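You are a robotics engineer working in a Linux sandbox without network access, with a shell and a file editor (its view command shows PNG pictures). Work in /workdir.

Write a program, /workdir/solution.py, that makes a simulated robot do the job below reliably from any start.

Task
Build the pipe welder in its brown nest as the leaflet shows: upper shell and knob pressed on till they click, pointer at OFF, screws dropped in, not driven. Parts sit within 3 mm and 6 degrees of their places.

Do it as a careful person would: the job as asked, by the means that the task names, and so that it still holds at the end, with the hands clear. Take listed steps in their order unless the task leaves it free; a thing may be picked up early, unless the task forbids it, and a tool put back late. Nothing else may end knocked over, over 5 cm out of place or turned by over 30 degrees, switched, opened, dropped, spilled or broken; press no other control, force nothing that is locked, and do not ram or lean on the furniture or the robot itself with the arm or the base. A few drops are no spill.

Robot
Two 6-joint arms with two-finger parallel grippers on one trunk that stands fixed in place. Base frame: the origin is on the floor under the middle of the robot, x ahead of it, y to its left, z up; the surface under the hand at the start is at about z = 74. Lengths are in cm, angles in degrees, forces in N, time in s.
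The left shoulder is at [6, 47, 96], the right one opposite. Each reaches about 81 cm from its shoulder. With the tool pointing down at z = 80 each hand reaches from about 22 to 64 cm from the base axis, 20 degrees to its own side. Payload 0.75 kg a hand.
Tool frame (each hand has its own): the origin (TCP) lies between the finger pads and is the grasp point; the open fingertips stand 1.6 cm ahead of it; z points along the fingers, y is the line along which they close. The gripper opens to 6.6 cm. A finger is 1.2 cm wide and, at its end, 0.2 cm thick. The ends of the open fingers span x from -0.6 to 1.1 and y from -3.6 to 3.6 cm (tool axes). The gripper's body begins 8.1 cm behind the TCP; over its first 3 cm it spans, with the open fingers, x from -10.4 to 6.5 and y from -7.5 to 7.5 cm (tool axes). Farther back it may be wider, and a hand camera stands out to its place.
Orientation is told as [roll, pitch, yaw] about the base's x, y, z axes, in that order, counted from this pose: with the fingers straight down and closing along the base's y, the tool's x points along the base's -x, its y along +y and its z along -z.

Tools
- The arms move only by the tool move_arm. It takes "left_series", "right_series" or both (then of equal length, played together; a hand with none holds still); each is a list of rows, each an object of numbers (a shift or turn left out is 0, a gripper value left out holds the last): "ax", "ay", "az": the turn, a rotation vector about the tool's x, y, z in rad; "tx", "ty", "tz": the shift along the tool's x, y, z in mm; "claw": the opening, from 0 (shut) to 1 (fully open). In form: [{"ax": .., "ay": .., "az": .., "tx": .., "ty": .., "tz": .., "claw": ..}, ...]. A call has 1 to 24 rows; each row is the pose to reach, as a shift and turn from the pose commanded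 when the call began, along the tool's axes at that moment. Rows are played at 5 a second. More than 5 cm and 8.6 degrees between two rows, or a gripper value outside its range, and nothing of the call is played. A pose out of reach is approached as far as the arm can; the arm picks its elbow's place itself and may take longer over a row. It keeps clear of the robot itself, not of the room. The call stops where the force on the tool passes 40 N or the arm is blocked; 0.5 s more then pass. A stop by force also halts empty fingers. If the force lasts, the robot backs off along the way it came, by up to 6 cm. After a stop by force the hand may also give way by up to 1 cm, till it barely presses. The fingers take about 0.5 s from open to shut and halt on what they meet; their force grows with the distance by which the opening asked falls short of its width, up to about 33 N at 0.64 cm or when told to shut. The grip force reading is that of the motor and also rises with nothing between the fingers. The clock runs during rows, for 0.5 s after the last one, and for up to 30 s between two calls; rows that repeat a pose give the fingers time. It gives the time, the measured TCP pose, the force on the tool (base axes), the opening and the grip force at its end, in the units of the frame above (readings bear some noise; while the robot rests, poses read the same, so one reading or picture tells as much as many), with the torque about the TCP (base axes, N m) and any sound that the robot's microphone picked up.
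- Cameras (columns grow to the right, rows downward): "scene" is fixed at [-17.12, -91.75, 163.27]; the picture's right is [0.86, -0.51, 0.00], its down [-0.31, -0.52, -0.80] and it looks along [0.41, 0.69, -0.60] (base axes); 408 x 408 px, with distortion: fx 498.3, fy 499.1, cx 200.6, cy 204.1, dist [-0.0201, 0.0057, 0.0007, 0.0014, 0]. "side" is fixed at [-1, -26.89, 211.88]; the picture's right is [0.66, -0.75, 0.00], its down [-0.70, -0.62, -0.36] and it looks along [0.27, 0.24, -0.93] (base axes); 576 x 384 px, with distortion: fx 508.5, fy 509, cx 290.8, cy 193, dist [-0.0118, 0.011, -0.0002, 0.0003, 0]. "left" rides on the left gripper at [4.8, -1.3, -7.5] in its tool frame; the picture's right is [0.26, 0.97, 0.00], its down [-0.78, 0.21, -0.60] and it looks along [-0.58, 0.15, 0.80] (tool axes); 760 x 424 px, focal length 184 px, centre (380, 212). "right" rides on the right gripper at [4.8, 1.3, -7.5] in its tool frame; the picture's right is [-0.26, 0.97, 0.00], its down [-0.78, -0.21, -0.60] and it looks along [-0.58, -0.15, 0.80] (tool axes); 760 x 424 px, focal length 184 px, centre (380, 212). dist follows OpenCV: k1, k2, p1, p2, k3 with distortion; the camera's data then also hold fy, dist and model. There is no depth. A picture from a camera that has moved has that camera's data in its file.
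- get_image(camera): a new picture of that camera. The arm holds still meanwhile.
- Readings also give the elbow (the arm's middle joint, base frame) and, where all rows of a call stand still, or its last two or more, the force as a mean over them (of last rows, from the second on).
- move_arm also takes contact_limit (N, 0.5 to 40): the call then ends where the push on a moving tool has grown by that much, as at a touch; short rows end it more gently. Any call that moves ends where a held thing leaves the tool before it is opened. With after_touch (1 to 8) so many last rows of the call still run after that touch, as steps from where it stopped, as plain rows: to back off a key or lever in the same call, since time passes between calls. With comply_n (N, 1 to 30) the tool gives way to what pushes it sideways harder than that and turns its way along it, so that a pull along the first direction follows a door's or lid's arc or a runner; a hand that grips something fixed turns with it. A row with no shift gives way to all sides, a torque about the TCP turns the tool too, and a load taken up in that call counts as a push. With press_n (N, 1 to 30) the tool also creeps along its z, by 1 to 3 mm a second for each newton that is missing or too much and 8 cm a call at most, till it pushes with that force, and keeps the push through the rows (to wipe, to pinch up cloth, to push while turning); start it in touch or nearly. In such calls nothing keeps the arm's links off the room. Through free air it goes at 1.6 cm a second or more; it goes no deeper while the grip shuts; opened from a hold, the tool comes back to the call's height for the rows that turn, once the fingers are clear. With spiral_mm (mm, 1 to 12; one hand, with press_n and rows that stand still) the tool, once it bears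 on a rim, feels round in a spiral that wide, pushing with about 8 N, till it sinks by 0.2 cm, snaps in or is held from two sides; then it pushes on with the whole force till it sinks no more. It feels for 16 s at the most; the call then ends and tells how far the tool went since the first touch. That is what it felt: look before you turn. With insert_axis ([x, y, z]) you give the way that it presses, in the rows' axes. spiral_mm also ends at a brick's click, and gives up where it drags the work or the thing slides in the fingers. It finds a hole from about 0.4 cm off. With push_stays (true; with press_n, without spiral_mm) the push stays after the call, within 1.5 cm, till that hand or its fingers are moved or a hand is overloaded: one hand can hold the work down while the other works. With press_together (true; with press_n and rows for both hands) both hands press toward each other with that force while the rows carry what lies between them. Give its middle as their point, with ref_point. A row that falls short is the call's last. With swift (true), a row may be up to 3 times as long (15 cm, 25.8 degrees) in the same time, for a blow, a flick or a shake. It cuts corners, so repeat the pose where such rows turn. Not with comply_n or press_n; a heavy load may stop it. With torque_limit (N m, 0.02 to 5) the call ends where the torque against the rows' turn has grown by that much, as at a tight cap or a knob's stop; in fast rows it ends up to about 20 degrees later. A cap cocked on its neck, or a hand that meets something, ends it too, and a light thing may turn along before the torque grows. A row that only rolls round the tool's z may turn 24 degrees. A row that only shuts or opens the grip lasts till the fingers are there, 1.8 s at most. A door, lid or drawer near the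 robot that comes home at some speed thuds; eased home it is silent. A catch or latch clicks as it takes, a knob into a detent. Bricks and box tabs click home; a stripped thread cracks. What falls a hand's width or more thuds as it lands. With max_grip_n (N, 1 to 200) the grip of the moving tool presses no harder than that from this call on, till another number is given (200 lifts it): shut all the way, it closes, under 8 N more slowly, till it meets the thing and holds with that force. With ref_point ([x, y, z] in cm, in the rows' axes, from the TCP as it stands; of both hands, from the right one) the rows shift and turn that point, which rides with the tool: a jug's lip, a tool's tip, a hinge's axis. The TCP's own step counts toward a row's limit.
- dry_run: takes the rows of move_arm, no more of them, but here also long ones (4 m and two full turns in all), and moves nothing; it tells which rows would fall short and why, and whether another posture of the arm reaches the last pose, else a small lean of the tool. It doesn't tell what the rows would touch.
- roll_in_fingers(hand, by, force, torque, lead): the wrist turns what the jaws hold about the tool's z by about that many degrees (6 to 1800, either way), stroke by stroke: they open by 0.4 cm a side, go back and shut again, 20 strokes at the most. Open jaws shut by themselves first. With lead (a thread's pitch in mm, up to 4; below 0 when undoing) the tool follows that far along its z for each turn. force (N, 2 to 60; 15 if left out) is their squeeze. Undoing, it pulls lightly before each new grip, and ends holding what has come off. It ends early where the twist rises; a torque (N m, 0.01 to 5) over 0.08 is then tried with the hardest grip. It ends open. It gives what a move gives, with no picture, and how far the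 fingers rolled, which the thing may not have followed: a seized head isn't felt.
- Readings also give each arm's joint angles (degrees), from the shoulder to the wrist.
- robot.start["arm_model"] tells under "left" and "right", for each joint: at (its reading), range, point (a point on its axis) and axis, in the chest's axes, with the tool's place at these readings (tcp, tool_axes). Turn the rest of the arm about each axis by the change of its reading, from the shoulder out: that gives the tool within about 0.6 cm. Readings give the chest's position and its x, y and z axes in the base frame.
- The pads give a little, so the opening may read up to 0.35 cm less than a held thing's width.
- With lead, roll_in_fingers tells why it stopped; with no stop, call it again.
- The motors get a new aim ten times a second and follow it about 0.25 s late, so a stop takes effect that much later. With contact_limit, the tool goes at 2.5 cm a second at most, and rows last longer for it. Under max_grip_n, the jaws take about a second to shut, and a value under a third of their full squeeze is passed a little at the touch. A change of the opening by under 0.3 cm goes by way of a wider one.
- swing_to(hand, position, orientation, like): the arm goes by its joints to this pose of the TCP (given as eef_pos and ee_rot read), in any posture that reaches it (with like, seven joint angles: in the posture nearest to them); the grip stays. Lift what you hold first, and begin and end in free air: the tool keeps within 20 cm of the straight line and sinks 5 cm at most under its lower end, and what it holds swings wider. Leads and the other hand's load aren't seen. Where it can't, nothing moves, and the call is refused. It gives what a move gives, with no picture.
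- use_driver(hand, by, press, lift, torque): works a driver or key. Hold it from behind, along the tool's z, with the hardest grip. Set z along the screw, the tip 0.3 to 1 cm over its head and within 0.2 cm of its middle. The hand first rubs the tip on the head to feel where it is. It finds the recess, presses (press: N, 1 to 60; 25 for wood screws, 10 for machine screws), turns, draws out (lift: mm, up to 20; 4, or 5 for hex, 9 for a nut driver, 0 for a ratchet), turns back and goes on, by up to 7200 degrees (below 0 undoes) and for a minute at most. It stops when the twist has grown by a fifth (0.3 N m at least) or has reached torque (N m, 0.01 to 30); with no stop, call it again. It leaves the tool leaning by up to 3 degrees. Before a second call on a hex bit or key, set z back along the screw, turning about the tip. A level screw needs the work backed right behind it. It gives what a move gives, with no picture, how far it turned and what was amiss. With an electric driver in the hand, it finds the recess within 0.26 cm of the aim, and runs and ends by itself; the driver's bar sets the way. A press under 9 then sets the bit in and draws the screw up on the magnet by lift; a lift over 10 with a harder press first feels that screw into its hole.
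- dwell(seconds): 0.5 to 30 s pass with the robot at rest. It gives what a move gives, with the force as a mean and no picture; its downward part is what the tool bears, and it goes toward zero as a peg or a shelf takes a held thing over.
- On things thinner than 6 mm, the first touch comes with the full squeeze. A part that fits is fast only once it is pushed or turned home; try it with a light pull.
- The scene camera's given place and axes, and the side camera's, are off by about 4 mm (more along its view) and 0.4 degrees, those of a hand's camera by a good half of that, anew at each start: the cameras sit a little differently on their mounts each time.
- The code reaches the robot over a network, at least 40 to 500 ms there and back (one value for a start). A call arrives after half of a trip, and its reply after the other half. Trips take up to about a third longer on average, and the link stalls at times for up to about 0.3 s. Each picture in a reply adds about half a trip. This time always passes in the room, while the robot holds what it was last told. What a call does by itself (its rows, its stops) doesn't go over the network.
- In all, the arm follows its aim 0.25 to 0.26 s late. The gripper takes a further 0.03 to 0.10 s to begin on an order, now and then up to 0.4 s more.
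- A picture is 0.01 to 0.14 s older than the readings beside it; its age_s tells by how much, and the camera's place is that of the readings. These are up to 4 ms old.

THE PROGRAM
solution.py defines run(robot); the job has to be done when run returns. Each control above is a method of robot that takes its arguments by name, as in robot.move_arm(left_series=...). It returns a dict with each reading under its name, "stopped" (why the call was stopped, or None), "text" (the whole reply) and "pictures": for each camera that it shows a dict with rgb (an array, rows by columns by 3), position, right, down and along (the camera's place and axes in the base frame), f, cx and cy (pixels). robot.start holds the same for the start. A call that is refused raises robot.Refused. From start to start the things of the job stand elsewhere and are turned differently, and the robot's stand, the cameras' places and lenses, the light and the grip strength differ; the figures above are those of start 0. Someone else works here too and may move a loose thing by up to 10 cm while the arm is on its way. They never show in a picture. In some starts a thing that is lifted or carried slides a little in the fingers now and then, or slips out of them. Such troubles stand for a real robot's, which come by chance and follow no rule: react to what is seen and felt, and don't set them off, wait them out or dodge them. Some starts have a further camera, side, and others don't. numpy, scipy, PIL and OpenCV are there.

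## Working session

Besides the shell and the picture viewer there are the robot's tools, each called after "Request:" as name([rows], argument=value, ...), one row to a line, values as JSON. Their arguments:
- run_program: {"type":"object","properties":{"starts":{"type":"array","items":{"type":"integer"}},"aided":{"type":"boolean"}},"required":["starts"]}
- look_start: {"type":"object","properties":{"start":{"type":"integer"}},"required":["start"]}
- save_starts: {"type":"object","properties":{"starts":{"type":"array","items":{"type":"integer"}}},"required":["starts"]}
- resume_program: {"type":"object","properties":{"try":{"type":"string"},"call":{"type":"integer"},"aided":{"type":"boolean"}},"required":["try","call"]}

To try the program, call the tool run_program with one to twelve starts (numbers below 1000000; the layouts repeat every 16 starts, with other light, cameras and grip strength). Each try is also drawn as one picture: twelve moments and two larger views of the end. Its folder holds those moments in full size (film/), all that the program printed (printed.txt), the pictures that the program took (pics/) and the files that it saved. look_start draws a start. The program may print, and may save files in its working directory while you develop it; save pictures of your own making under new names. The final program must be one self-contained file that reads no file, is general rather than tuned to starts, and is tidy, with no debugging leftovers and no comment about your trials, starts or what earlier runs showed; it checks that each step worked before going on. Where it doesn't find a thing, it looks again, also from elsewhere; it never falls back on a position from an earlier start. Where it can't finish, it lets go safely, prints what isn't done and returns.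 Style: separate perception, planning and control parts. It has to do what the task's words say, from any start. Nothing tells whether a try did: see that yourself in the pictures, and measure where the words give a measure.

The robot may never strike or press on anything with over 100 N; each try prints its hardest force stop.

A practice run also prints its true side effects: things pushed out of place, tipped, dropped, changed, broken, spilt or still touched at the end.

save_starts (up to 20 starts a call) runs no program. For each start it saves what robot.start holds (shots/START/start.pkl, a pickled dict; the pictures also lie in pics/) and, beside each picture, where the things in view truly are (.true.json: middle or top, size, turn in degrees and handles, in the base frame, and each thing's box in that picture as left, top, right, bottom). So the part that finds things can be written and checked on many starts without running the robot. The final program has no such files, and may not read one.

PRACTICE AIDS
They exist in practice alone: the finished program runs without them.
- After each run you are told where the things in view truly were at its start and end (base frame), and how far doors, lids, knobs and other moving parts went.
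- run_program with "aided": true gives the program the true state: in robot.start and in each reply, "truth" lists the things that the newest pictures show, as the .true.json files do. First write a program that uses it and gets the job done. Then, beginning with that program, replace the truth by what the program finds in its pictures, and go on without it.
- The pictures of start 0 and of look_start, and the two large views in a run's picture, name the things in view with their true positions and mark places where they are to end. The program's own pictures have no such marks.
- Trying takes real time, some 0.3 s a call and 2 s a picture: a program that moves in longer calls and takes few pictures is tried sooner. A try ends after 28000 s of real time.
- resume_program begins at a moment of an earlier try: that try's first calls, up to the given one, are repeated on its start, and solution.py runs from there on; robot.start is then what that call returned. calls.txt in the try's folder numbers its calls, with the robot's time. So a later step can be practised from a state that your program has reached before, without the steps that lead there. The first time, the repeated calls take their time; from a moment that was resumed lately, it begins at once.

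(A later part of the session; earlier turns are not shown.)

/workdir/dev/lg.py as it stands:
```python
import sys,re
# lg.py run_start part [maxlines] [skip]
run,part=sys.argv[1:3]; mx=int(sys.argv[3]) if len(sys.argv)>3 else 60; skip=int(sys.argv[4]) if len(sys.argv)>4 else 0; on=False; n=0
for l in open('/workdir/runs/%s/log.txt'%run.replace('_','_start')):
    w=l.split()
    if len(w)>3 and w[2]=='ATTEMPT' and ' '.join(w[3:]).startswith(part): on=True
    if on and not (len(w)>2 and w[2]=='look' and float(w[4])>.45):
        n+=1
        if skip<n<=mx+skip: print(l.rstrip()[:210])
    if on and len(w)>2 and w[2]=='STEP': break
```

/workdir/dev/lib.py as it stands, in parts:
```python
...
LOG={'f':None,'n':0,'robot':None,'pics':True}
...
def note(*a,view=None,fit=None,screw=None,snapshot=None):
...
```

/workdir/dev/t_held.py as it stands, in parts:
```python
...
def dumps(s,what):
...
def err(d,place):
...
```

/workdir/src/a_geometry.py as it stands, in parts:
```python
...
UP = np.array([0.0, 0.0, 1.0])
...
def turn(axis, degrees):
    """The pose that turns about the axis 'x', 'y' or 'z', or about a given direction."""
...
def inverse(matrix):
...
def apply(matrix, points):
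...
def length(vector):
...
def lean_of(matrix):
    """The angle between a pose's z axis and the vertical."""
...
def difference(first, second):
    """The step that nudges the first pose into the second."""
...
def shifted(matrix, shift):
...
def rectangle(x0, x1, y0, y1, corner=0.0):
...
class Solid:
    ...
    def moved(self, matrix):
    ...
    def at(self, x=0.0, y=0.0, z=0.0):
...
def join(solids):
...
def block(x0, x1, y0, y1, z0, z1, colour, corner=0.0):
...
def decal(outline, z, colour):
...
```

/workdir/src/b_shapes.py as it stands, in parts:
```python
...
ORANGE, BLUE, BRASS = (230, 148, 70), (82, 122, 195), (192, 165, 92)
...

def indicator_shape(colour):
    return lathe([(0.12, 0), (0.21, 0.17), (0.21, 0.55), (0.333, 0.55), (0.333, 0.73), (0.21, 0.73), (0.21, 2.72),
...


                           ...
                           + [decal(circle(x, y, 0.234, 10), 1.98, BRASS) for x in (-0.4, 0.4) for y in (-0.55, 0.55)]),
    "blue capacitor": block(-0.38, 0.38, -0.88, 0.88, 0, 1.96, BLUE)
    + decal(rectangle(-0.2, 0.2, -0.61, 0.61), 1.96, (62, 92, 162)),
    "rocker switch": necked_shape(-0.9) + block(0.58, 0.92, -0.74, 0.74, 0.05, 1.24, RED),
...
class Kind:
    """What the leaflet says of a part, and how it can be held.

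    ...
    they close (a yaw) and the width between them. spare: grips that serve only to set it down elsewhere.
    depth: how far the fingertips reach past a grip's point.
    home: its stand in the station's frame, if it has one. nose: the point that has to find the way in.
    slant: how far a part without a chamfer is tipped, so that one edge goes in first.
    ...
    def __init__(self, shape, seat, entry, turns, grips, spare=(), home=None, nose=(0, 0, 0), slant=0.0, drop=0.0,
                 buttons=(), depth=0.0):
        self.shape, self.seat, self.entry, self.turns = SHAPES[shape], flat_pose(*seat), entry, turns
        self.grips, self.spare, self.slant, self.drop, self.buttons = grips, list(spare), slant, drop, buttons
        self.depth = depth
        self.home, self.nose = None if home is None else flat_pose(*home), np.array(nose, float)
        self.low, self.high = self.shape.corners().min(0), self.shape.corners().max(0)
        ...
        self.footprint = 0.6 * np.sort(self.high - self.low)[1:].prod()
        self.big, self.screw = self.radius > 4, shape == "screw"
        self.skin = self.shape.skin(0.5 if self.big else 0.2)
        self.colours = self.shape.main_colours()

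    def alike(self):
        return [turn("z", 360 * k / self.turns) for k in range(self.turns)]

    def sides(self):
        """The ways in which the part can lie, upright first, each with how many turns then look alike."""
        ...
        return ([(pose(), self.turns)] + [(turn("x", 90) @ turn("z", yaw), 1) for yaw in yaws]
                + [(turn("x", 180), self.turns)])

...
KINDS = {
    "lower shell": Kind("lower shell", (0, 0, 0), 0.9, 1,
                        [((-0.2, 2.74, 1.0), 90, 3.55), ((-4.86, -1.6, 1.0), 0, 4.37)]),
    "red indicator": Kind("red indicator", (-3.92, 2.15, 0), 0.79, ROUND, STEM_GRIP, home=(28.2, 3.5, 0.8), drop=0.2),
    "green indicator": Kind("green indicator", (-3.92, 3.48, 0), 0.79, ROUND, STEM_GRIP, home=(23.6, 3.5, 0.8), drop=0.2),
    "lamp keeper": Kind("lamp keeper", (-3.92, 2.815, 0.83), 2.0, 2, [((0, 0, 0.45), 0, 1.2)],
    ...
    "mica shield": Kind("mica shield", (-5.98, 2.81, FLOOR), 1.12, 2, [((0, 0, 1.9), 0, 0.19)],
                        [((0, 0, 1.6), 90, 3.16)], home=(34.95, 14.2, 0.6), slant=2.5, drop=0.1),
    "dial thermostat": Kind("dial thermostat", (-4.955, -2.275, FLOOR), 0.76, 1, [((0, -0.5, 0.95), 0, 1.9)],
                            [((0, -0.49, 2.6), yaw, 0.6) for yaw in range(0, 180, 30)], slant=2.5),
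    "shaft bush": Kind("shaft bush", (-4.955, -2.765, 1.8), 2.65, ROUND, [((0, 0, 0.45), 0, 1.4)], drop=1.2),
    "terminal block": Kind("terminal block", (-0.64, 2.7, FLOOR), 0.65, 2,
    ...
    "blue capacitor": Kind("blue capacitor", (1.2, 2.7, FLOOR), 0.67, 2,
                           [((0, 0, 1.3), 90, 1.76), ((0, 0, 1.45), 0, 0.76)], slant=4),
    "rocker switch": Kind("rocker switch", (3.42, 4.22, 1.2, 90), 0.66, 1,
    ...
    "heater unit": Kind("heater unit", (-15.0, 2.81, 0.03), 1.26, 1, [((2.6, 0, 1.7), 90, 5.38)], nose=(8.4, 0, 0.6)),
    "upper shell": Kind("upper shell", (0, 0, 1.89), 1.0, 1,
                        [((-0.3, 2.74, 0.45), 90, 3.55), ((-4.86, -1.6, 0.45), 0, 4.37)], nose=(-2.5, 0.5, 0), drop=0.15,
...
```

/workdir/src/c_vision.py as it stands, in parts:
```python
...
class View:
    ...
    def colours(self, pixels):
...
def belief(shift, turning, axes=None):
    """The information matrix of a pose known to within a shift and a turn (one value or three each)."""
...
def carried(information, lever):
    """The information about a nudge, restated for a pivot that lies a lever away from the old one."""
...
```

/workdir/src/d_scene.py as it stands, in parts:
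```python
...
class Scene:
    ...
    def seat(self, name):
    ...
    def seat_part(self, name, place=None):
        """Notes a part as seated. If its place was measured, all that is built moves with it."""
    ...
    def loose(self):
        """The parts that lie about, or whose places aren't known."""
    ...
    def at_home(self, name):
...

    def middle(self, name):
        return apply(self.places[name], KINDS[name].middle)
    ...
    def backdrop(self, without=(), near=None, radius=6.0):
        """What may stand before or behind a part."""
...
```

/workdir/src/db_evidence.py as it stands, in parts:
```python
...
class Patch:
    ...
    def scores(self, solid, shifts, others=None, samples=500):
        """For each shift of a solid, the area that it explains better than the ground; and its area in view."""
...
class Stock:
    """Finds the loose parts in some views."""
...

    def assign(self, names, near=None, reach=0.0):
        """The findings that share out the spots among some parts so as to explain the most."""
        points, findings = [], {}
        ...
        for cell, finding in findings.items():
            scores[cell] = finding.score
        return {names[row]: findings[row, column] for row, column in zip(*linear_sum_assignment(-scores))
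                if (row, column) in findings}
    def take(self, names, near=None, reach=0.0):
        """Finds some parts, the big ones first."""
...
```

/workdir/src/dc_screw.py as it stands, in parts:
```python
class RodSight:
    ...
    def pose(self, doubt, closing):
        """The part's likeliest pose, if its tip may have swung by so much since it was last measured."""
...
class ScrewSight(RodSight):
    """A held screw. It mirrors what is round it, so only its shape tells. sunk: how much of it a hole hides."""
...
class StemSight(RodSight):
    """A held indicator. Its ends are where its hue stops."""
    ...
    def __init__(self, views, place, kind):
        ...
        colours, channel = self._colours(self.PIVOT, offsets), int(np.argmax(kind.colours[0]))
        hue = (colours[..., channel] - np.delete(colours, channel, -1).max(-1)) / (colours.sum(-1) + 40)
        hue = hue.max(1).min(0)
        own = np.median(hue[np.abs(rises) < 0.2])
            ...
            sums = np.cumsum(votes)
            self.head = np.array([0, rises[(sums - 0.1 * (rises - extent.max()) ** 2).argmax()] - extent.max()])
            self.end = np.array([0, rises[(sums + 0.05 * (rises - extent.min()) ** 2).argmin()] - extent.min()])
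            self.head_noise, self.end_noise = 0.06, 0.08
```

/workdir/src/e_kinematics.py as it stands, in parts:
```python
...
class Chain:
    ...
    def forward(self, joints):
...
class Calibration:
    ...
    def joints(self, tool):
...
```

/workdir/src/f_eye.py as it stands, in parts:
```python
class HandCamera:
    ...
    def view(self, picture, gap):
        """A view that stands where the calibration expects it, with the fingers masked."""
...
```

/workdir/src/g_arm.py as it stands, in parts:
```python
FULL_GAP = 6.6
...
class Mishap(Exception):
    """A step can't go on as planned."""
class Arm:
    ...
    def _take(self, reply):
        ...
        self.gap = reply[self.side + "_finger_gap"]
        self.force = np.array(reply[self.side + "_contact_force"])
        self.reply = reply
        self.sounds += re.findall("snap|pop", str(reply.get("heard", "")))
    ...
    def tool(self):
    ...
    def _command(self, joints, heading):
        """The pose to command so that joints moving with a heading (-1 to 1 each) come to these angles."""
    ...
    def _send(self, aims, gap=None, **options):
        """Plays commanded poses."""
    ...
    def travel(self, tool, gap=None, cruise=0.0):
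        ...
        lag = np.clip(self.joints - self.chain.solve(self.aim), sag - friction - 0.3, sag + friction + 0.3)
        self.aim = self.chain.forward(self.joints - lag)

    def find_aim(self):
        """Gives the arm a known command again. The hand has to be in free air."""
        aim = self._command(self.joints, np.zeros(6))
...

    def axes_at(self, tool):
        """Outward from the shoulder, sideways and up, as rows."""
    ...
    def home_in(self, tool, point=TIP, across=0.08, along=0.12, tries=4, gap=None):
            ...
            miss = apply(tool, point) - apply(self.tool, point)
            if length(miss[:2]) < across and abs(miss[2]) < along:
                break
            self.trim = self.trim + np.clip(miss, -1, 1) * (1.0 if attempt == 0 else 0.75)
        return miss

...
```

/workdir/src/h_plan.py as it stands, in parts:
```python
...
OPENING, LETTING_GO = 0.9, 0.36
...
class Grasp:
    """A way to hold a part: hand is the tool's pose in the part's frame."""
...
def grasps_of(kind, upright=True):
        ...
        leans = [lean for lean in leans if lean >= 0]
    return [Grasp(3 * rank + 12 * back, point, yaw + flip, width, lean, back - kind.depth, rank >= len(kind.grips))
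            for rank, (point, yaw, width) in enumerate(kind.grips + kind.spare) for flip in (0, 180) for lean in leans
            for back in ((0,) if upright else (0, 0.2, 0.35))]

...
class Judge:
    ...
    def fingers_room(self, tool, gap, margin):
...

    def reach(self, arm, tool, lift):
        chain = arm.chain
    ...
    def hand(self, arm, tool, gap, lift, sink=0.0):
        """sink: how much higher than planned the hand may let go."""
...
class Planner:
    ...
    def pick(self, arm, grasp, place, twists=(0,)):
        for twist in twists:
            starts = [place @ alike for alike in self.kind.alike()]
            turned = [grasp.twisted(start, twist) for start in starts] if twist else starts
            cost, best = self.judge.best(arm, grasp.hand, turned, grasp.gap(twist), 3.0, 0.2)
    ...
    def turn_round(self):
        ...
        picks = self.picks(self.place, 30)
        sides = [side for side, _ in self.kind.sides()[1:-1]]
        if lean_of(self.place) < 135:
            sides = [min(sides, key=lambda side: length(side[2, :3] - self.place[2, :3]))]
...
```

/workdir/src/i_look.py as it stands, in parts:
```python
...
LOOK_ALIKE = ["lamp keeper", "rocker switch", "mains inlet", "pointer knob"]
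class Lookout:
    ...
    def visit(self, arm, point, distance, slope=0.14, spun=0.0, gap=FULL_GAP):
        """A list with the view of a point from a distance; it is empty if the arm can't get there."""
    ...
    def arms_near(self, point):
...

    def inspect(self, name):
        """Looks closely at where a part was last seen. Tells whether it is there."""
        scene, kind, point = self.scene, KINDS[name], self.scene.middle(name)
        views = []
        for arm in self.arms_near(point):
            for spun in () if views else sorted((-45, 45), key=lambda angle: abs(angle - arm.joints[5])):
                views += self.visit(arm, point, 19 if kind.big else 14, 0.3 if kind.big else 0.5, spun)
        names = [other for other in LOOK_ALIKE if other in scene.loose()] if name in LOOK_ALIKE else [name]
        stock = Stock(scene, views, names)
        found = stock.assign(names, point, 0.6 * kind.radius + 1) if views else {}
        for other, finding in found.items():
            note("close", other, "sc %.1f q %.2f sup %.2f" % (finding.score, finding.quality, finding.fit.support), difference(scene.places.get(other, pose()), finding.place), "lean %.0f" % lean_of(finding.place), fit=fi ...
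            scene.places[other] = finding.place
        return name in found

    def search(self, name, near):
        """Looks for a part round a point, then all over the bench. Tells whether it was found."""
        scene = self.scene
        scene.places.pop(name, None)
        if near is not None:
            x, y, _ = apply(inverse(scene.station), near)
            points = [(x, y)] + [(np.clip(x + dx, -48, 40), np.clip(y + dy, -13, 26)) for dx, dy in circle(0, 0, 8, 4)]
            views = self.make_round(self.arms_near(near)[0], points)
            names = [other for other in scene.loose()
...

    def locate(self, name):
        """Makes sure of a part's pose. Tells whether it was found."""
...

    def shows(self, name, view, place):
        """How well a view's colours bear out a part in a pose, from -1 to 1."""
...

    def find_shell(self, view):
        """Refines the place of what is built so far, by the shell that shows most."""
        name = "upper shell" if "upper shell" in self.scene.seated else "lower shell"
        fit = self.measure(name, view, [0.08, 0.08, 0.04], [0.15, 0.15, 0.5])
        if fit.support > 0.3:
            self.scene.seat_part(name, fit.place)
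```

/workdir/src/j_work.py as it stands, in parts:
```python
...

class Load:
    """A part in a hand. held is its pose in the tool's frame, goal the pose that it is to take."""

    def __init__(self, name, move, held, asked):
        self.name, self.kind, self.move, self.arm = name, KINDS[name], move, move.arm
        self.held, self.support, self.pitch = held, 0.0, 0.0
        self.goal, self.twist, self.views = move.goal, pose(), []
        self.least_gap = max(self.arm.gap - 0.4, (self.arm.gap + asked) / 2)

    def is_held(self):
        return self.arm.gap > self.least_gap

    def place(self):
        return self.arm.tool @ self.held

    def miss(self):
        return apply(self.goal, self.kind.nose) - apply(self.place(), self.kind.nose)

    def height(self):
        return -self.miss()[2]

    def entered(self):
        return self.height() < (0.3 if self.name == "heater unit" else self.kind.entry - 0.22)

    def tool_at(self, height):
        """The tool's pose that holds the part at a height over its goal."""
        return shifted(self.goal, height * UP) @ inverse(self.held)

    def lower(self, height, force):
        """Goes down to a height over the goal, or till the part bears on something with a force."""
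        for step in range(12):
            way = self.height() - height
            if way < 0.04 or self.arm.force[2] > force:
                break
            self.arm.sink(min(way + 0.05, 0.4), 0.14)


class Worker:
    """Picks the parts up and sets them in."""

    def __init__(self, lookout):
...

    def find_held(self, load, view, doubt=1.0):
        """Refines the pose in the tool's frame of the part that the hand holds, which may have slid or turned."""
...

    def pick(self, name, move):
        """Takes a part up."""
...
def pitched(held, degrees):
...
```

```bash
cd /workdir; python - <<'EOF'
import re
def sub(f,a,b,n=1):
    s=open('src/'+f).read(); assert s.count(a)>=1,(f,a); assert n!=1 or s.count(a)==1,(f,a,s.count(a)); open('src/'+f,'w').write(s.replace(a,b))
# ---- arm
sub('g_arm.py','''        self.force = np.array(reply[self.side + "_contact_force"])
''','''        self.force, self.grip = np.array(reply[self.side + "_contact_force"]), reply[self.side + "_grip_force"]
''')
sub('g_arm.py','''        self.aim = self.chain.forward(self.joints - lag)
''','''        self.aim = self.chain.forward(self.joints - lag)
        droop = tool[2, 3] - self.tool[2, 3]
        self.trim = UP * (min(droop, 1.0) if droop > 0.2 else 0.0)
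''')
sub('g_arm.py','''    def axes_at(self, tool):''','''    def relax(self):
        """Stops pressing on what the hand touches."""
        self.heading = np.zeros(6)
        self._send([self._command(self.joints, self.heading)])

    def axes_at(self, tool):''')
sub('g_arm.py','''            if length(miss[:2]) < across and abs(miss[2]) < along:
                break
            self.trim = self.trim + np.clip(miss, -1, 1) * (1.0 if attempt == 0 else 0.75)
''','''            if self.force[2] > 5.5:
                self.trim = self.trim + max(miss[2], 0.15) * UP
            elif length(miss[:2]) < across and abs(miss[2]) < along:
                break
            else:
                self.trim = self.trim + np.clip(miss, -1, 1) * (1.0 if attempt == 0 else 0.75)
''')
# ---- shapes
sub('b_shapes.py','''    "blue capacitor": block(-0.38, 0.38, -0.88, 0.88, 0, 1.96, BLUE)
    + decal(rectangle(-0.2, 0.2, -0.61, 0.61), 1.96, (62, 92, 162)),''','''    "blue capacitor": capacitor_shape(),''')
sub('b_shapes.py','''def indicator_shape(colour):''','''def capacitor_shape():
    end = decal(rectangle(-0.2, 0.2, -0.61, 0.61), 0.98, (62, 92, 162))
    return join([block(-0.38, 0.38, -0.88, 0.88, -0.98, 0.98, BLUE), end, end.moved(turn("x", 180))]).at(0, 0, 0.98)


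def indicator_shape(colour):''')
sub('b_shapes.py','''    depth: how far the fingertips reach past a grip's point.
''','''    depth: how far the fingertips reach past a grip's point. flips: whether both its ends are alike.
''')
sub('b_shapes.py','''buttons=(), depth=0.0):''','''buttons=(), depth=0.0, flips=False):''')
sub('b_shapes.py','''        self.depth = depth
''','''        self.depth, self.flips = depth, flips
''')
sub('b_shapes.py','''        self.big, self.screw = self.radius > 4, shape == "screw"
''','''        self.big, self.screw, self.stem = self.radius > 4, shape == "screw", shape.endswith("indicator")
''')
sub('b_shapes.py','''    def alike(self):
        return [turn("z", 360 * k / self.turns) for k in range(self.turns)]
''','''    def alike(self, flipped=False):
        """The turns after which the part looks the same; if flipped, also those that swap its ends."""
        turns = [turn("z", 360 * k / self.turns) for k in range(self.turns)]
        flip = pose(self.middle) @ turn("x", 180) @ pose(-self.middle)
        return turns + [flip @ other for other in turns if flipped and self.flips]

    def distance(self, place, other):
        """How far apart two poses of the part are at its farthest corner."""
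        corners = np.array(list(itertools.product(*zip(self.low, self.high))))
        return min(np.linalg.norm(apply(place @ alike, corners) - apply(other, corners), axis=1).max()
                   for alike in self.alike(True))
''')
sub('b_shapes.py','''                + [(turn("x", 180), self.turns)])''','''                + [(turn("x", 180), self.turns)] * (not self.flips))''')
sub('b_shapes.py','''[((0, 0, 1.6), 90, 3.16)], home=(34.95, 14.2, 0.6), slant=2.5, drop=0.1),''','''[((0, 0, 1.6), 90, 3.16)], home=(34.95, 14.2, 0.6), slant=2.5, drop=0.1, flips=True),''')
sub('b_shapes.py','''[((0, 0, 0.45), 0, 1.4)], drop=1.2),''','''[((0, 0, 0.45), 0, 1.4)], drop=1.2,
                       flips=True),''')
sub('b_shapes.py','''((0, 0, 1.45), 0, 0.76)], slant=4),''','''((0, 0, 1.45), 0, 0.76)], slant=4, flips=True),''')
sub('b_shapes.py','''"upper shell": Kind("upper shell", (0, 0, 1.89), 1.0, 1,''','''"upper shell": Kind("upper shell", (0, 0, 1.89), 0.8, 1,''')
# ---- scene
sub('d_scene.py','''    def middle(self, name):''','''    def in_seat(self, name):
        return KINDS[name].distance(self.places[name], self.seat(name)) < 0.35 + 0.01 * KINDS[name].radius

    def middle(self, name):''')
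# ---- planner
sub('h_plan.py','''    return [Grasp(3 * rank + 12 * back, point,''','''    return [Grasp(3 * rank + 12 * back + kind.big * max(0, abs(lean) - 20), point,''')
sub('h_plan.py','''point, yaw + flip, width, lean, back - kind.depth, rank >= len(kind.grips))
''','''point, yaw + flip, width, lean,
                  back - kind.depth, rank >= len(kind.grips))
''')
sub('h_plan.py','''    def reach(self, arm, tool, lift):''','''    def widest(self, tool, width):
        """How wide there is room to open the fingers round a part."""
        spare = next((spare for spare in (1.2, 0.9, 0.7, 0.5) if self.fingers_room(tool, width + spare, 0.1) > 0), LETTING_GO)
        return min(width + spare, FULL_GAP)

    def reach(self, arm, tool, lift):''')
sub('h_plan.py','''            starts = [place @ alike for alike in self.kind.alike()]
''','''            starts = [place @ alike for alike in self.kind.alike(True)]
''')
sub('h_plan.py','''        sides = [side for side, _ in self.kind.sides()[1:-1]]
''','''        sides = [side for side, _ in self.kind.sides() if 45 < lean_of(side) < 135]
''')
# ---- evidence
sub('db_evidence.py','''    def assign(self, names, near=None, reach=0.0):
        """The findings that share out the spots among some parts so as to explain the most."""''','''    def assign(self, names, near=None, reach=0.0, expected=None):
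        """The findings that share out the spots among some parts so as to explain the most. One may be expected."""''')
sub('db_evidence.py','''            scores[cell] = finding.score
''','''            scores[cell] = finding.score * (1.3 if finding.name == expected else 1.0)
''')
sub('dc_screw.py','''        hue = (colours[..., channel] - np.delete(colours, channel, -1).max(-1)) / (colours.sum(-1) + 40)
''','''        rest = np.delete(colours, channel, -1).max(-1) * (1.25 if channel == 0 else 1.0)
        hue = (colours[..., channel] - rest) / (colours.sum(-1) + 40)
''')
sub('dc_screw.py','''            self.head = np.array([0, rises[(sums - 0.1 * (rises - extent.max()) ** 2).argmax()] - extent.max()])
            self.end = np.array([0, rises[(sums + 0.05 * (rises - extent.min()) ** 2).argmin()] - extent.min()])
            self.head_noise, self.end_noise = 0.06, 0.08''','''            head = rises[(sums - 0.1 * (rises - extent.max()) ** 2).argmax()] - extent.max() + 0.04
            end = rises[(sums + 0.05 * (rises - extent.min()) ** 2).argmin()] - extent.min() - 0.13
            if abs(end) > 0.2:
                self.head, self.end, self.head_noise, self.end_noise = np.array([0, head]), np.array([0, end]), 0.15, 0.08''')
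EOF
grep -n "def at\b" -A4 src/a_geometry.py; grep -n "def circle" -A4 src/a_geometry.py; grep -n "def difference" -A6 src/a_geometry.py; grep -n "def nudged" -A5 src/a_geometry.py; grep -n "def decal" -A6 src/a_geometry.py
python dev/lg.py 024_17 terminal 40; python dev/lg.py 024_16 terminal 60
```

```text
168:    def at(self, x=0.0, y=0.0, z=0.0):
169-        return self.moved(pose((x, y, z)))
170-
171-    def corners(self):
172-        return self.faces.reshape(-1, 3)
111:def circle(x, y, radius, count=16):
112-    angles = np.arange(count) * 2 * np.pi / count
113-    return np.c_[x + radius * np.cos(angles), y + radius * np.sin(angles)]
114-
115-
98:def difference(first, second):
99-    """The step that nudges the first pose into the second."""
100-    return np.r_[second[:3, 3] - first[:3, 3], spin_vector(second[:3, :3] @ first[:3, :3].T)]
101-
102-
103-def shifted(matrix, shift):
104-    return pose(matrix[:3, 3] + shift, matrix[:3, :3])
93:def nudged(matrix, step):
94-    """A pose shifted by step[:3] and turned about its own origin by step[3:] (outer axes)."""
95-    return pose(matrix[:3, 3] + step[:3], spin(step[3:]) @ matrix[:3, :3])
96-
97-
98-def difference(first, second):
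225:def decal(outline, z, colour):
226-    ring = np.c_[outline, np.full(len(outline), z + 0.004)]
227-    return Solid(ring[np.array(convex_pieces(outline))], colour, np.stack([ring, np.roll(ring, -1, 0)], 1))
621 c338 ATTEMPT terminal block 0
630 c342 close terminal block sc 1.4 q 0.36 sup 0.52 [0.3 -0.3 0.0|0.0 -0.1 -0.2] lean 0 #88
630 c342 PLAN terminal block right 1.58 0 0 True 1.49
635 c344 measure terminal block 0.52 156 [-0.1 0.1 0.0|0.0 0.0 -0.3] #89
635 c344 shows terminal block 0.25 of 4.9
641 c347 grip terminal block [-0.00 -0.05 -0.10] 1.48 31.00
643 c349 held terminal block 0.71 109 [-0.1 -0.1 -0.1|0.0 0.4 -0.0] #90
650 c352 measure lower shell 0.56 892 [0.1 0.3 -0.1|0.0 0.0 0.1] #91
650 c352 held terminal block 0.62 109 [0.1 0.1 -1.0|-0.1 -3.0 0.8] #92
662 c357 TRY terminal block no (-1.0 -0.6 3.4 F2) land (-1.0 -0.5 1.1 F7) raster (-1.6 0.6 1.2 F8)
663 c359 measure lower shell 0.56 952 [-0.1 0.3 0.0|0.1 0.0 -0.7] #93
663 c359 held terminal block 0.62 109 [0.0 -0.0 -0.1|0.0 0.3 0.0] #94
673 c363 TRY terminal block no (0.4 1.2 3.0 F2) land (0.3 1.6 1.1 F6) raster (0.4 0.3 0.9 F5)
674 c365 measure lower shell 0.58 859 [-0.3 -0.7 -0.0|0.0 0.0 -0.0] #95
674 c365 held terminal block 0.62 99 [0.9 0.2 -0.7|-0.0 1.4 0.7] #96
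686 c370 TRY terminal block no (-0.9 -0.9 2.7 F1) land (-1.4 -0.7 1.9 F8) raster (-3.0 0.7 1.8 F8)
687 c372 measure lower shell 0.58 935 [0.7 0.9 0.0|0.0 0.0 0.3] #97
687 c372 held terminal block 0.56 100 [0.9 0.1 -0.6|0.2 1.5 0.3] #98
699 c377 TRY terminal block no (-2.3 2.4 3.7 F2) land (-3.1 2.5 2.6 F10) raster (-0.5 0.5 2.3 F12)
700 c379 measure lower shell 0.58 923 [-0.5 -1.3 -0.1|0.0 0.0 -0.8] #99
700 c379 held terminal block 0.54 101 [-0.1 0.0 -0.0|-0.0 -0.2 0.0] #100
709 c383 TRY terminal block IN (0.0 -1.4 1.5 F3) land (-0.1 -1.5 0.2 F2) raster (-0.4 -1.1 -3.1 F1)
709 c384 held terminal block 0.53 101 [-0.5 -0.0 0.0|0.0 -1.5 0.1] #101
709 c384 in (-0.4 -0.6 -3.2 F1) 0.82 [-0.06 0.04 0.33]
712 c386 down (-0.9 -0.4 -4.1 F8)
717 c390 measure terminal block 0.62 111 [0.0 -0.0 0.6|-0.0 -0.3 0.2] #102
717 c390 shows terminal block 0.35 of 4.5
717 c390 TRUTH terminal block [-0.03 0.02 0.05] yaw 1 tilt 0
717 c390 STEP terminal block True cpu 71.93
1006 c490 ATTEMPT terminal block 0
1016 c494 close terminal block sc 2.4 q 0.43 sup 0.68 [-0.1 -0.1 0.1|-0.1 0.0 0.3] lean 0 #112
1016 c494 PLAN terminal block right 1.58 8 0 True 5.27
1022 c496 measure terminal block 0.50 124 [-0.1 0.1 0.0|0.0 -0.1 -0.5] #113
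1022 c496 shows terminal block 0.33 of 4.7
1029 c500 grip terminal block [-0.10 0.03 -0.06] 1.50 24.40
1031 c502 held terminal block 0.48 109 [-0.1 0.0 0.1|-0.2 0.5 0.1] #114
1035 c504 measure lower shell 0.57 836 [0.1 0.3 -0.1|0.0 0.0 -0.1] #115
1035 c504 held terminal block 0.49 110 [-1.2 0.2 0.1|-1.0 -4.4 -0.0] #116
1047 c510 TRY terminal block no (2.4 -1.4 0.2 F4) land (2.4 -1.4 0.1 F5) raster (-0.7 -0.4 -1.9 F3) (-1.0 -0.2 -2.1 F9)
1048 c512 measure lower shell 0.57 912 [0.3 0.1 -0.0|0.0 0.0 0.7] #117
1048 c512 held terminal block 0.47 111 [0.3 0.0 0.0|-0.0 0.5 0.0] #118
1060 c518 TRY terminal block no (1.7 -0.5 -0.6 F4) land (1.6 -0.5 -0.6 F2) raster (0.4 -1.3 -0.7 F3) (0.2 -1.1 -0.7 F3)
1061 c520 measure lower shell 0.59 922 [-0.3 -0.1 0.0|0.0 -0.0 -0.4] #119
1061 c520 held terminal block 0.52 112 [0.3 0.0 0.1|0.0 0.5 -0.0] #120
1072 c525 TRY terminal block IN (0.4 -0.6 3.4 F4) land (0.8 -0.7 0.6 F2) raster (1.7 1.0 -2.6 F1)
1072 c526 held terminal block 0.45 113 [0.9 0.1 -0.8|-0.0 2.2 0.6] #121
1072 c526 in (1.6 0.1 -1.9 F1) 4.98 [0.01 -0.16 0.46]
1074 c528 measure lower shell 0.56 961 [0.5 0.3 0.0|0.0 0.0 0.4] #122
1074 c528 held terminal block 0.50 111 [-0.3 0.0 -0.1|-0.0 -0.3 0.0] #123
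1083 c532 TRY terminal block IN (0.2 1.3 1.7 F2) land (0.6 0.9 0.4 F3) raster (0.6 -0.3 -4.4 F1)
1083 c533 held terminal block 0.52 93 [3.5 0.2 -4.6|-0.1 35.9 0.3] #124
1083 c533 in (0.4 -4.4 -0.5 F1) 33.54 [-0.44 -0.04 0.60]
1085 c535 measure lower shell 0.35 900 [0.1 -0.2 -0.1|-0.0 0.0 -0.2] #125
1085 c535 held terminal block 0.46 93 [0.7 0.2 -0.8|0.2 -0.0 0.7] #126
1097 c540 TRY terminal block no (0.1 -2.4 2.0 F4) land (-0.3 -2.0 1.6 F6) raster (-1.4 -0.1 1.7 F7)
1098 c542 measure lower shell 0.55 846 [0.1 0.1 -0.3|-0.0 -0.0 0.2] #127
1098 c542 held terminal block 0.45 94 [-0.2 0.0 -0.1|0.0 0.4 0.0] #128
1106 c545 TRY terminal block no (0.5 0.5 3.5 F4) land (-1.2 0.9 2.7 F12) raster (-1.6 0.6 1.8 F10)
1107 c547 measure lower shell 0.53 813 [0.0 0.1 -0.2|-0.0 -0.0 0.2] #129
1107 c547 held terminal block 0.62 45 [0.7 -0.0 -4.1|0.0 32.6 -0.0] #130
1107 c547 MISHAP the terminal block has turned in the fingers
1107 c547 ATTEMPT terminal block 1
1136 c559 close terminal block sc 0.9 q 0.09 sup 0.71 [-5.7 0.5 -10.0|99.6 -1.8 -148.0] lean 0 #131
1136 c559 PLAN terminal block right 1.58 0 0 True 2.03
1142 c561 measure terminal block 0.64 122 [-0.1 -0.1 -0.0|-0.1 -0.0 -0.0] #132
1142 c561 shows terminal block 0.02 of 4.7
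1151 c566 grip terminal block [-0.20 -0.17 -0.20] 1.50 24.60
1153 c568 held terminal block 0.54 112 [-0.7 -0.1 -0.5|0.2 -0.7 -0.0] #133
1161 c571 measure lower shell 0.56 689 [-0.2 -0.5 0.4|-0.0 -0.0 -0.6] #134
1161 c571 held terminal block 0.64 111 [-0.0 -0.0 -0.1|-0.0 0.6 -0.0] #135
1172 c576 TRY terminal block IN (0.3 0.5 1.2 F2) land (0.5 0.2 -0.5 F2) raster (0.6 -0.8 -2.7 F1)
1172 c577 held terminal block 0.65 113 [0.0 0.0 0.0|-0.2 0.3 -0.0] #136
1172 c577 in (0.6 -0.8 -2.7 F1) 3.14 [-0.08 -0.06 0.38]
1176 c581 down (0.2 0.2 -5.8 F7)
1180 c585 measure terminal block 0.76 118 [-0.3 -0.6 0.4|0.4 0.1 -0.2] #137
1180 c585 shows terminal block 0.20 of 4.5
1180 c585 TRUTH terminal block [0.09 0.01 0.06] yaw 0 tilt 0
1180 c585 STEP terminal block True cpu 204.53
```

```bash
cd /workdir; python - <<'EOF'
def sub(f,a,b,n=1):
    s=open('src/'+f).read(); assert s.count(a)>=1,(f,a); assert n!=1 or s.count(a)==1,(f,a,s.count(a)); open('src/'+f,'w').write(s.replace(a,b))
def cut(f,a,b,new):
    s=open('src/'+f).read(); i=s.index(a); j=s.index(b,i) if b else len(s); open('src/'+f,'w').write(s[:i]+new+s[j:])
# ---- lookout
cut('i_look.py','    def inspect(self, name):','    def search(self','''    def inspect(self, name):
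        """Looks closely at where a part was last seen. Tells whether it is there."""
        scene, kind, point = self.scene, KINDS[name], self.scene.middle(name)
        views = []
        for arm in self.arms_near(point):
            for spun in () if views else sorted((-45, 45), key=lambda angle: abs(angle - arm.joints[5])):
                views += self.visit(arm, point, 19 if kind.big else 14, 0.3 if kind.big else 0.5, spun)
        if not views:
            return False
        stands = [scene.seat(name)] + ([] if kind.home is None else [scene.station @ kind.home])
        standing = next((self.standing(name, views, place) for place in stands
                         if length(apply(place, kind.middle) - point) < 3), None)
        names = [other for other in LOOK_ALIKE if other in scene.loose()] if name in LOOK_ALIKE else [name]
        found = Stock(scene, views, names).assign(names, point, 0.6 * kind.radius + 1, name)
        for other, finding in found.items():
            note("close", other, "sc %.1f q %.2f sup %.2f" % (finding.score, finding.quality, finding.fit.support), difference(scene.places.get(other, pose()), finding.place), "lean %.0f" % lean_of(finding.place), fit=finding.fit)
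            scene.places[other] = finding.place
        if standing and standing.support > max(0.27, 0.8 * found[name].fit.support if name in found else 0):
            scene.places[name] = standing.place
            return True
        return name in found

''')
cut('i_look.py','    def locate(self, name):','    def shows(self','''    def locate(self, name, untouched):
        """Makes sure of a part's pose. Tells whether it was found."""
        scene = self.scene
        if untouched and scene.at_home(name):
            return True
        for attempt in range(3):
            if name in scene.places and self.inspect(name):
                return True
            near = scene.middle(name) if name in scene.places and attempt == 0 else None
            if attempt == 2 or not self.search(name, near):
                return False

    def measure(self, name, views, place, shift, turning, expected=None):
        """The fit of a part near a pose, give or take a shift and a turn."""
        kind = KINDS[name]
        middle = apply(place, kind.middle)
        prior = carried(belief(shift, turning), place[:3, 3] - middle)
        reach = int(np.clip(np.max(shift) * 25, 4, 10))
        fit = Fit(views, kind.shape, place, prior, self.scene.backdrop([name], middle), (reach, max(3, reach // 2), 3, 2),
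                  3.0 if kind.big else 2.0, expected)
        note("measure", name, "%.2f" % fit.support, fit.count, difference(place, fit.place), fit=fit)
        return fit

    def standing(self, name, views, place):
        """The fit of a part that should stand in its seat or its holder, but may have stuck on the way down."""
        fit = self.measure(name, views, place, [0.1, 0.1, 0.15], [2.0, 2.0, 3.0])
        stuck = max((self.measure(name, views, shifted(place, lift * UP), 0.08, 3.0) for lift in (0.4, 0.8)),
                    key=lambda found: found.support)
        return stuck if stuck.support > 1.15 * fit.support else fit

''')
cut('i_look.py','    def find_shell(self',None,'''    def find_shell(self, view):
        """Refines the place of what is built so far, by the shell that shows most. It has some play in its nest."""
        scene = self.scene
        name = "upper shell" if "upper shell" in scene.seated else "lower shell"
        fit = self.measure(name, [view], scene.places[name], [0.08, 0.08, 0.04], [0.15, 0.15, 0.7],
                           scene.seat("lower shell") @ KINDS[name].seat)
        if fit.support > 0.25:
            scene.seat_part(name, fit.place)
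''')
# ---- worker
cut('j_work.py','class Load:','    def is_held(self)','''class Load:
    """A part in a hand. held is its pose in the tool's frame, goal the pose that it is to take.

    pinch: the part's point between the fingertips. twist: the turn about its axis with which it is set down.
    """

    def __init__(self, name, move, held, asked):
        self.name, self.kind, self.move, self.arm = name, KINDS[name], move, move.arm
        self.held, self.pinch, self.support = held, apply(inverse(held), TIP), 0.0
        self.goal, self.twist, self.views = move.goal, pose(), []
        self.least_gap = max(self.arm.gap - 0.4, (self.arm.gap + asked) / 2)

    def refine(self, view):
        """Finds the part's pose in the tool's frame anew, as it may have slid or turned."""
        if not self.is_held():
            raise Mishap("the %s slipped out" % self.name)
        if self.kind.screw or self.kind.stem:
            self._refine_by_ends(view)
        else:
            self._refine_by_edges(view)

    def _refine_by_ends(self, view):
        self.views = self.views[-1:] + [view]
        if len(self.views) == 2:
            place = view.tool @ self.held
            sight = ScrewSight(self.views, place) if self.kind.screw else StemSight(self.views, place, self.kind)
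            self.held = inverse(view.tool) @ sight.pose(0.2, view.tool[:3, 1])
            note("rod", self.arm.gap, sight.head, sight.head_noise, sight.end, sight.end_noise, lean_of(self.place()), screw=sight)

    def _refine_by_edges(self, view):
        def fit_from(pitch, slide, reaches, doubt):
            start, expected = (shifted(view.tool @ pitched(held, pitch), -slide * UP) for held in (self.held, pinched))
            prior = belief([doubt, 0.03, doubt], [1.2, 3.0 if pitch == 0 else 5.0, 1.2], view.tool)
            return Fit([view], self.kind.shape, start, carried(prior, start[:3, 3] - apply(view.tool, TIP)), None,
                       reaches, 3.0 if self.kind.big else 2.0, expected)

        pinched = shifted(self.held, TIP - apply(self.held, self.pinch))
        hidden, view.hidden = view.hidden, view.bare
        fit = first = fit_from(0, 0, (6, 4, 3, 2), 0.07 if self.support else 0.1)
        if fit.support < max(0.88 * self.support, 0.3):
            starts = [(pitch, 0) for pitch in (-7, 7, -16, 16, -28, 28)] + [(0, slide) for slide in (0.25, 0.5, 0.8)]
            other = max((fit_from(*start, (7, 5, 3, 2), 0.1) for start in starts), key=lambda found: found.support)
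            fit = other if other.support > 1.15 * fit.support + 0.03 else fit
        view.hidden = hidden
        note("held", self.name, "%.2f" % fit.support, fit.count, difference(self.held, inverse(view.tool) @ fit.place), "" if fit is first else "other", fit=fit)
        self.held = inverse(view.tool) @ fit.place
        if fit is not first or not self.support:
            self.pinch = apply(inverse(self.held), TIP)
        self.support = fit.support

''')
cut('j_work.py','    def find_held(self','    def pick(self','')
EOF
cat > dev/t_held2.py <<'EOF'
from t_held import *
LOG['f']=open('/dev/null','w'); LOG['pics']=False
class A: gap=9
rows=[]
for s in (16,17,19,20,24,26,28,29):
    L=None;k=0
    for d in dumps(s,'held'):
        n=d['name']
        if KINDS[n].stem: continue
        if d['first']:
            L=Load.__new__(Load); L.name=n; L.kind=KINDS[n]; L.held=d['held']; L.pinch=apply(inverse(L.held),TIP); L.support=0; k=0
        k+=1
        if k>8: continue
        v=d['view']; L._refine_by_edges(v)
        if d['truth'] is None or d['truth'][1]>45: continue
        e,t=err(d,v.tool@L.held); e0,t0=err(d,v.tool@d['after'])
        rows.append((n,s,d['call'],k,*e,t,*e0,t0))
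pickle.dump(rows,open('/tmp/h2.pkl','wb'))
for n in KINDS:
    a=np.array([r[4:] for r in rows if r[0]==n],float)
    if len(a): print('%-16s n%3d new med'%(n,len(a)),np.median(a[:,:4],0).round(2),'p85',np.percentile(abs(a[:,:4]),85,0).round(2),'old',np.median(a[:,4:],0).round(2),np.percentile(abs(a[:,4:]),85,0).round(2))
for r in rows:
    if abs(r[7])>5 or length(np.array(r[4:7]))>.4: print(r[:4],np.round(r[4:],2))
EOF
cd dev; time python t_held2.py
```

```text
lower shell      n 47 new med [0.02 0.01 0.03 0.23] p85 [0.06 0.06 0.07 0.59] old [0.02 0.01 0.03 0.23] [0.06 0.06 0.08 0.59]
lamp keeper      n 25 new med [ 0.04  0.01 -0.08 -0.23] p85 [0.1  0.05 0.13 0.86] old [ 0.03  0.   -0.07 -0.31] [0.08 0.05 0.12 0.67]
mica shield      n 49 new med [ 0.02  0.01  0.01 -0.07] p85 [0.06 0.04 0.11 1.54] old [0.   0.01 0.   0.06] [0.08 0.04 0.1  1.56]
dial thermostat  n 33 new med [-0.   -0.02 -0.01  0.26] p85 [0.07 0.06 0.08 0.98] old [ 0.   -0.02  0.01  0.18] [0.09 0.06 0.09 0.96]
shaft bush       n 32 new med [ 0.05  0.01 -0.01  0.28] p85 [0.09 0.07 0.17 0.85] old [ 0.05  0.01 -0.02  0.34] [0.08 0.07 0.14 0.87]
terminal block   n 68 new med [ 0.02  0.01 -0.03 -0.26] p85 [0.09 0.05 0.12 2.14] old [ 0.01  0.01  0.   -0.1 ] [0.11 0.04 0.15 2.46]
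blue capacitor   n 77 new med [ 0.04  0.02 -0.06  0.25] p85 [0.14 0.06 0.37 7.16] old [ 0.03  0.01 -0.05  0.23] [0.15 0.05 0.3  5.33]
rocker switch    n 30 new med [ 0.1   0.03 -0.15  0.05] p85 [0.15 0.17 0.43 1.77] old [ 0.06  0.03 -0.15 -0.44] [0.13 0.09 0.23 1.11]
mains inlet      n 25 new med [ 0.08 -0.02 -0.11 -0.51] p85 [0.15 0.08 0.23 1.1 ] old [ 0.08 -0.02 -0.11 -0.29] [0.15 0.07 0.21 5.64]
heater unit      n138 new med [-0.04  0.02  0.03 -0.06] p85 [0.09 0.08 0.07 0.58] old [-0.04  0.02  0.03 -0.05] [0.09 0.07 0.07 0.49]
upper shell      n136 new med [ 0.02 -0.    0.01 -0.05] p85 [0.06 0.05 0.06 0.73] old [ 0.02 -0.    0.01 -0.1 ] [0.07 0.05 0.05 0.73]
pointer knob     n  6 new med [0.   0.01 0.03 0.15] p85 [0.04 0.17 0.1  3.6 ] old [0.01 0.01 0.03 0.18] [0.05 0.16 0.11 0.91]
('pointer knob', 16, 786, 1) [-0.01  0.48  0.14 11.71 -0.01  0.44  0.17  1.26]
('dial thermostat', 17, 260, 2) [ 0.05 -0.05 -0.08  6.61  0.03 -0.05 -0.07  6.91]
('blue capacitor', 20, 520, 3) [ 0.16  0.03  0.08 18.06  0.12  0.03  0.12 30.95]
('blue capacitor', 20, 568, 6) [-0.02  0.01 -0.1   8.88 -0.05  0.02 -0.02  6.65]
('blue capacitor', 20, 573, 7) [-0.06  0.02 -0.08 -7.82 -0.13  0.02 -0.01  4.01]
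('blue capacitor', 24, 832, 3) [ 0.22  0.01 -0.36 -8.11  0.14  0.01 -0.33  4.98]
('blue capacitor', 24, 839, 4) [ 0.28  0.02 -0.68  6.16  0.43 -0.03 -0.52 -0.68]
('blue capacitor', 24, 846, 5) [ 0.32  0.05 -0.75  2.32  0.45 -0.03 -0.5   0.4 ]
('blue capacitor', 24, 853, 6) [ 0.59  0.15 -0.93  4.87  0.57  0.06 -0.61 14.99]
('blue capacitor', 24, 1097, 5) [ 0.11  0.05 -0.23 -9.27 -0.04  0.03 -0.1   5.56]
('blue capacitor', 24, 1104, 6) [ 0.11  0.   -0.08 -5.21  0.04 -0.01 -0.03 -4.72]
('blue capacitor', 24, 1205, 6) [-0.06  0.02 -0.58  9.6   0.22 -0.01 -0.43 -6.06]
('blue capacitor', 24, 1211, 7) [-0.01 -0.01 -0.61  9.29  0.29 -0.02 -0.44 -6.68]
('blue capacitor', 24, 1214, 8) [-0.    0.   -0.54  9.86  0.16 -0.04 -0.33  0.4 ]
('blue capacitor', 24, 1289, 3) [ 0.38  0.12 -1.37  2.75  0.49  0.09 -1.24 -0.94]
('blue capacitor', 24, 1319, 3) [  0.26   0.03  -1.84 -37.23  -0.22   0.    -0.99  -7.62]
('blue capacitor', 24, 1321, 4) [  0.36   0.08  -1.91 -36.16  -0.18   0.02  -1.03  -7.56]
('blue capacitor', 24, 1326, 5) [ 1.63 -0.02 -1.12 45.84  0.25 -0.04 -0.61 21.51]
('blue capacitor', 24, 1328, 6) [ 1.61 -0.01 -1.07 45.98  0.37 -0.05 -0.4  22.32]
('heater unit', 26, 906, 1) [-0.5   0.25  0.1   0.54 -0.49  0.25  0.08  0.13]
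('heater unit', 26, 908, 2) [-0.08  0.49  0.01 -0.41 -0.08  0.48  0.01 -0.44]
('heater unit', 26, 915, 3) [-0.12  0.48  0.02 -2.36 -0.12  0.01  0.09 -0.27]
('heater unit', 26, 926, 4) [-0.11  0.41  0.   -1.61 -0.12 -0.02  0.06  0.19]
('heater unit', 26, 934, 5) [-0.1   0.44 -0.02 -2.26 -0.1   0.03  0.05 -0.02]
('heater unit', 26, 944, 6) [-0.02  0.43 -0.06 -2.76 -0.03  0.02  0.   -0.43]
('heater unit', 26, 954, 7) [-0.09  0.42 -0.   -2.43 -0.09  0.02  0.07  0.02]
('terminal block', 28, 359, 8) [ 0.1   0.03  0.07 -6.64  0.12  0.03  0.08 -7.72]
('terminal block', 29, 569, 3) [ -0.15   0.01  -0.47 -16.9   -0.01   0.    -0.19  -4.39]
('terminal block', 29, 571, 4) [ -0.12  -0.02  -0.46 -16.84   0.01  -0.03  -0.17  -4.38]
('rocker switch', 29, 784, 3) [ 0.15  0.18 -0.52  1.35  0.06  0.06 -0.19 -0.83]
('rocker switch', 29, 791, 4) [ 0.14  0.23 -0.51  0.9   0.06  0.08 -0.18 -1.37]
('rocker switch', 29, 800, 5) [ 0.06  0.26 -0.51  2.21 -0.01  0.11 -0.18 -0.57]
('rocker switch', 29, 807, 6) [ 0.11  0.23 -0.56  2.    0.03  0.07 -0.22 -0.85]
('rocker switch', 29, 813, 7) [ 0.13  0.25 -0.51  2.44  0.05  0.09 -0.18 -0.56]
real	0m25.015s
user	0m23.796s
sys	0m0.850s
```

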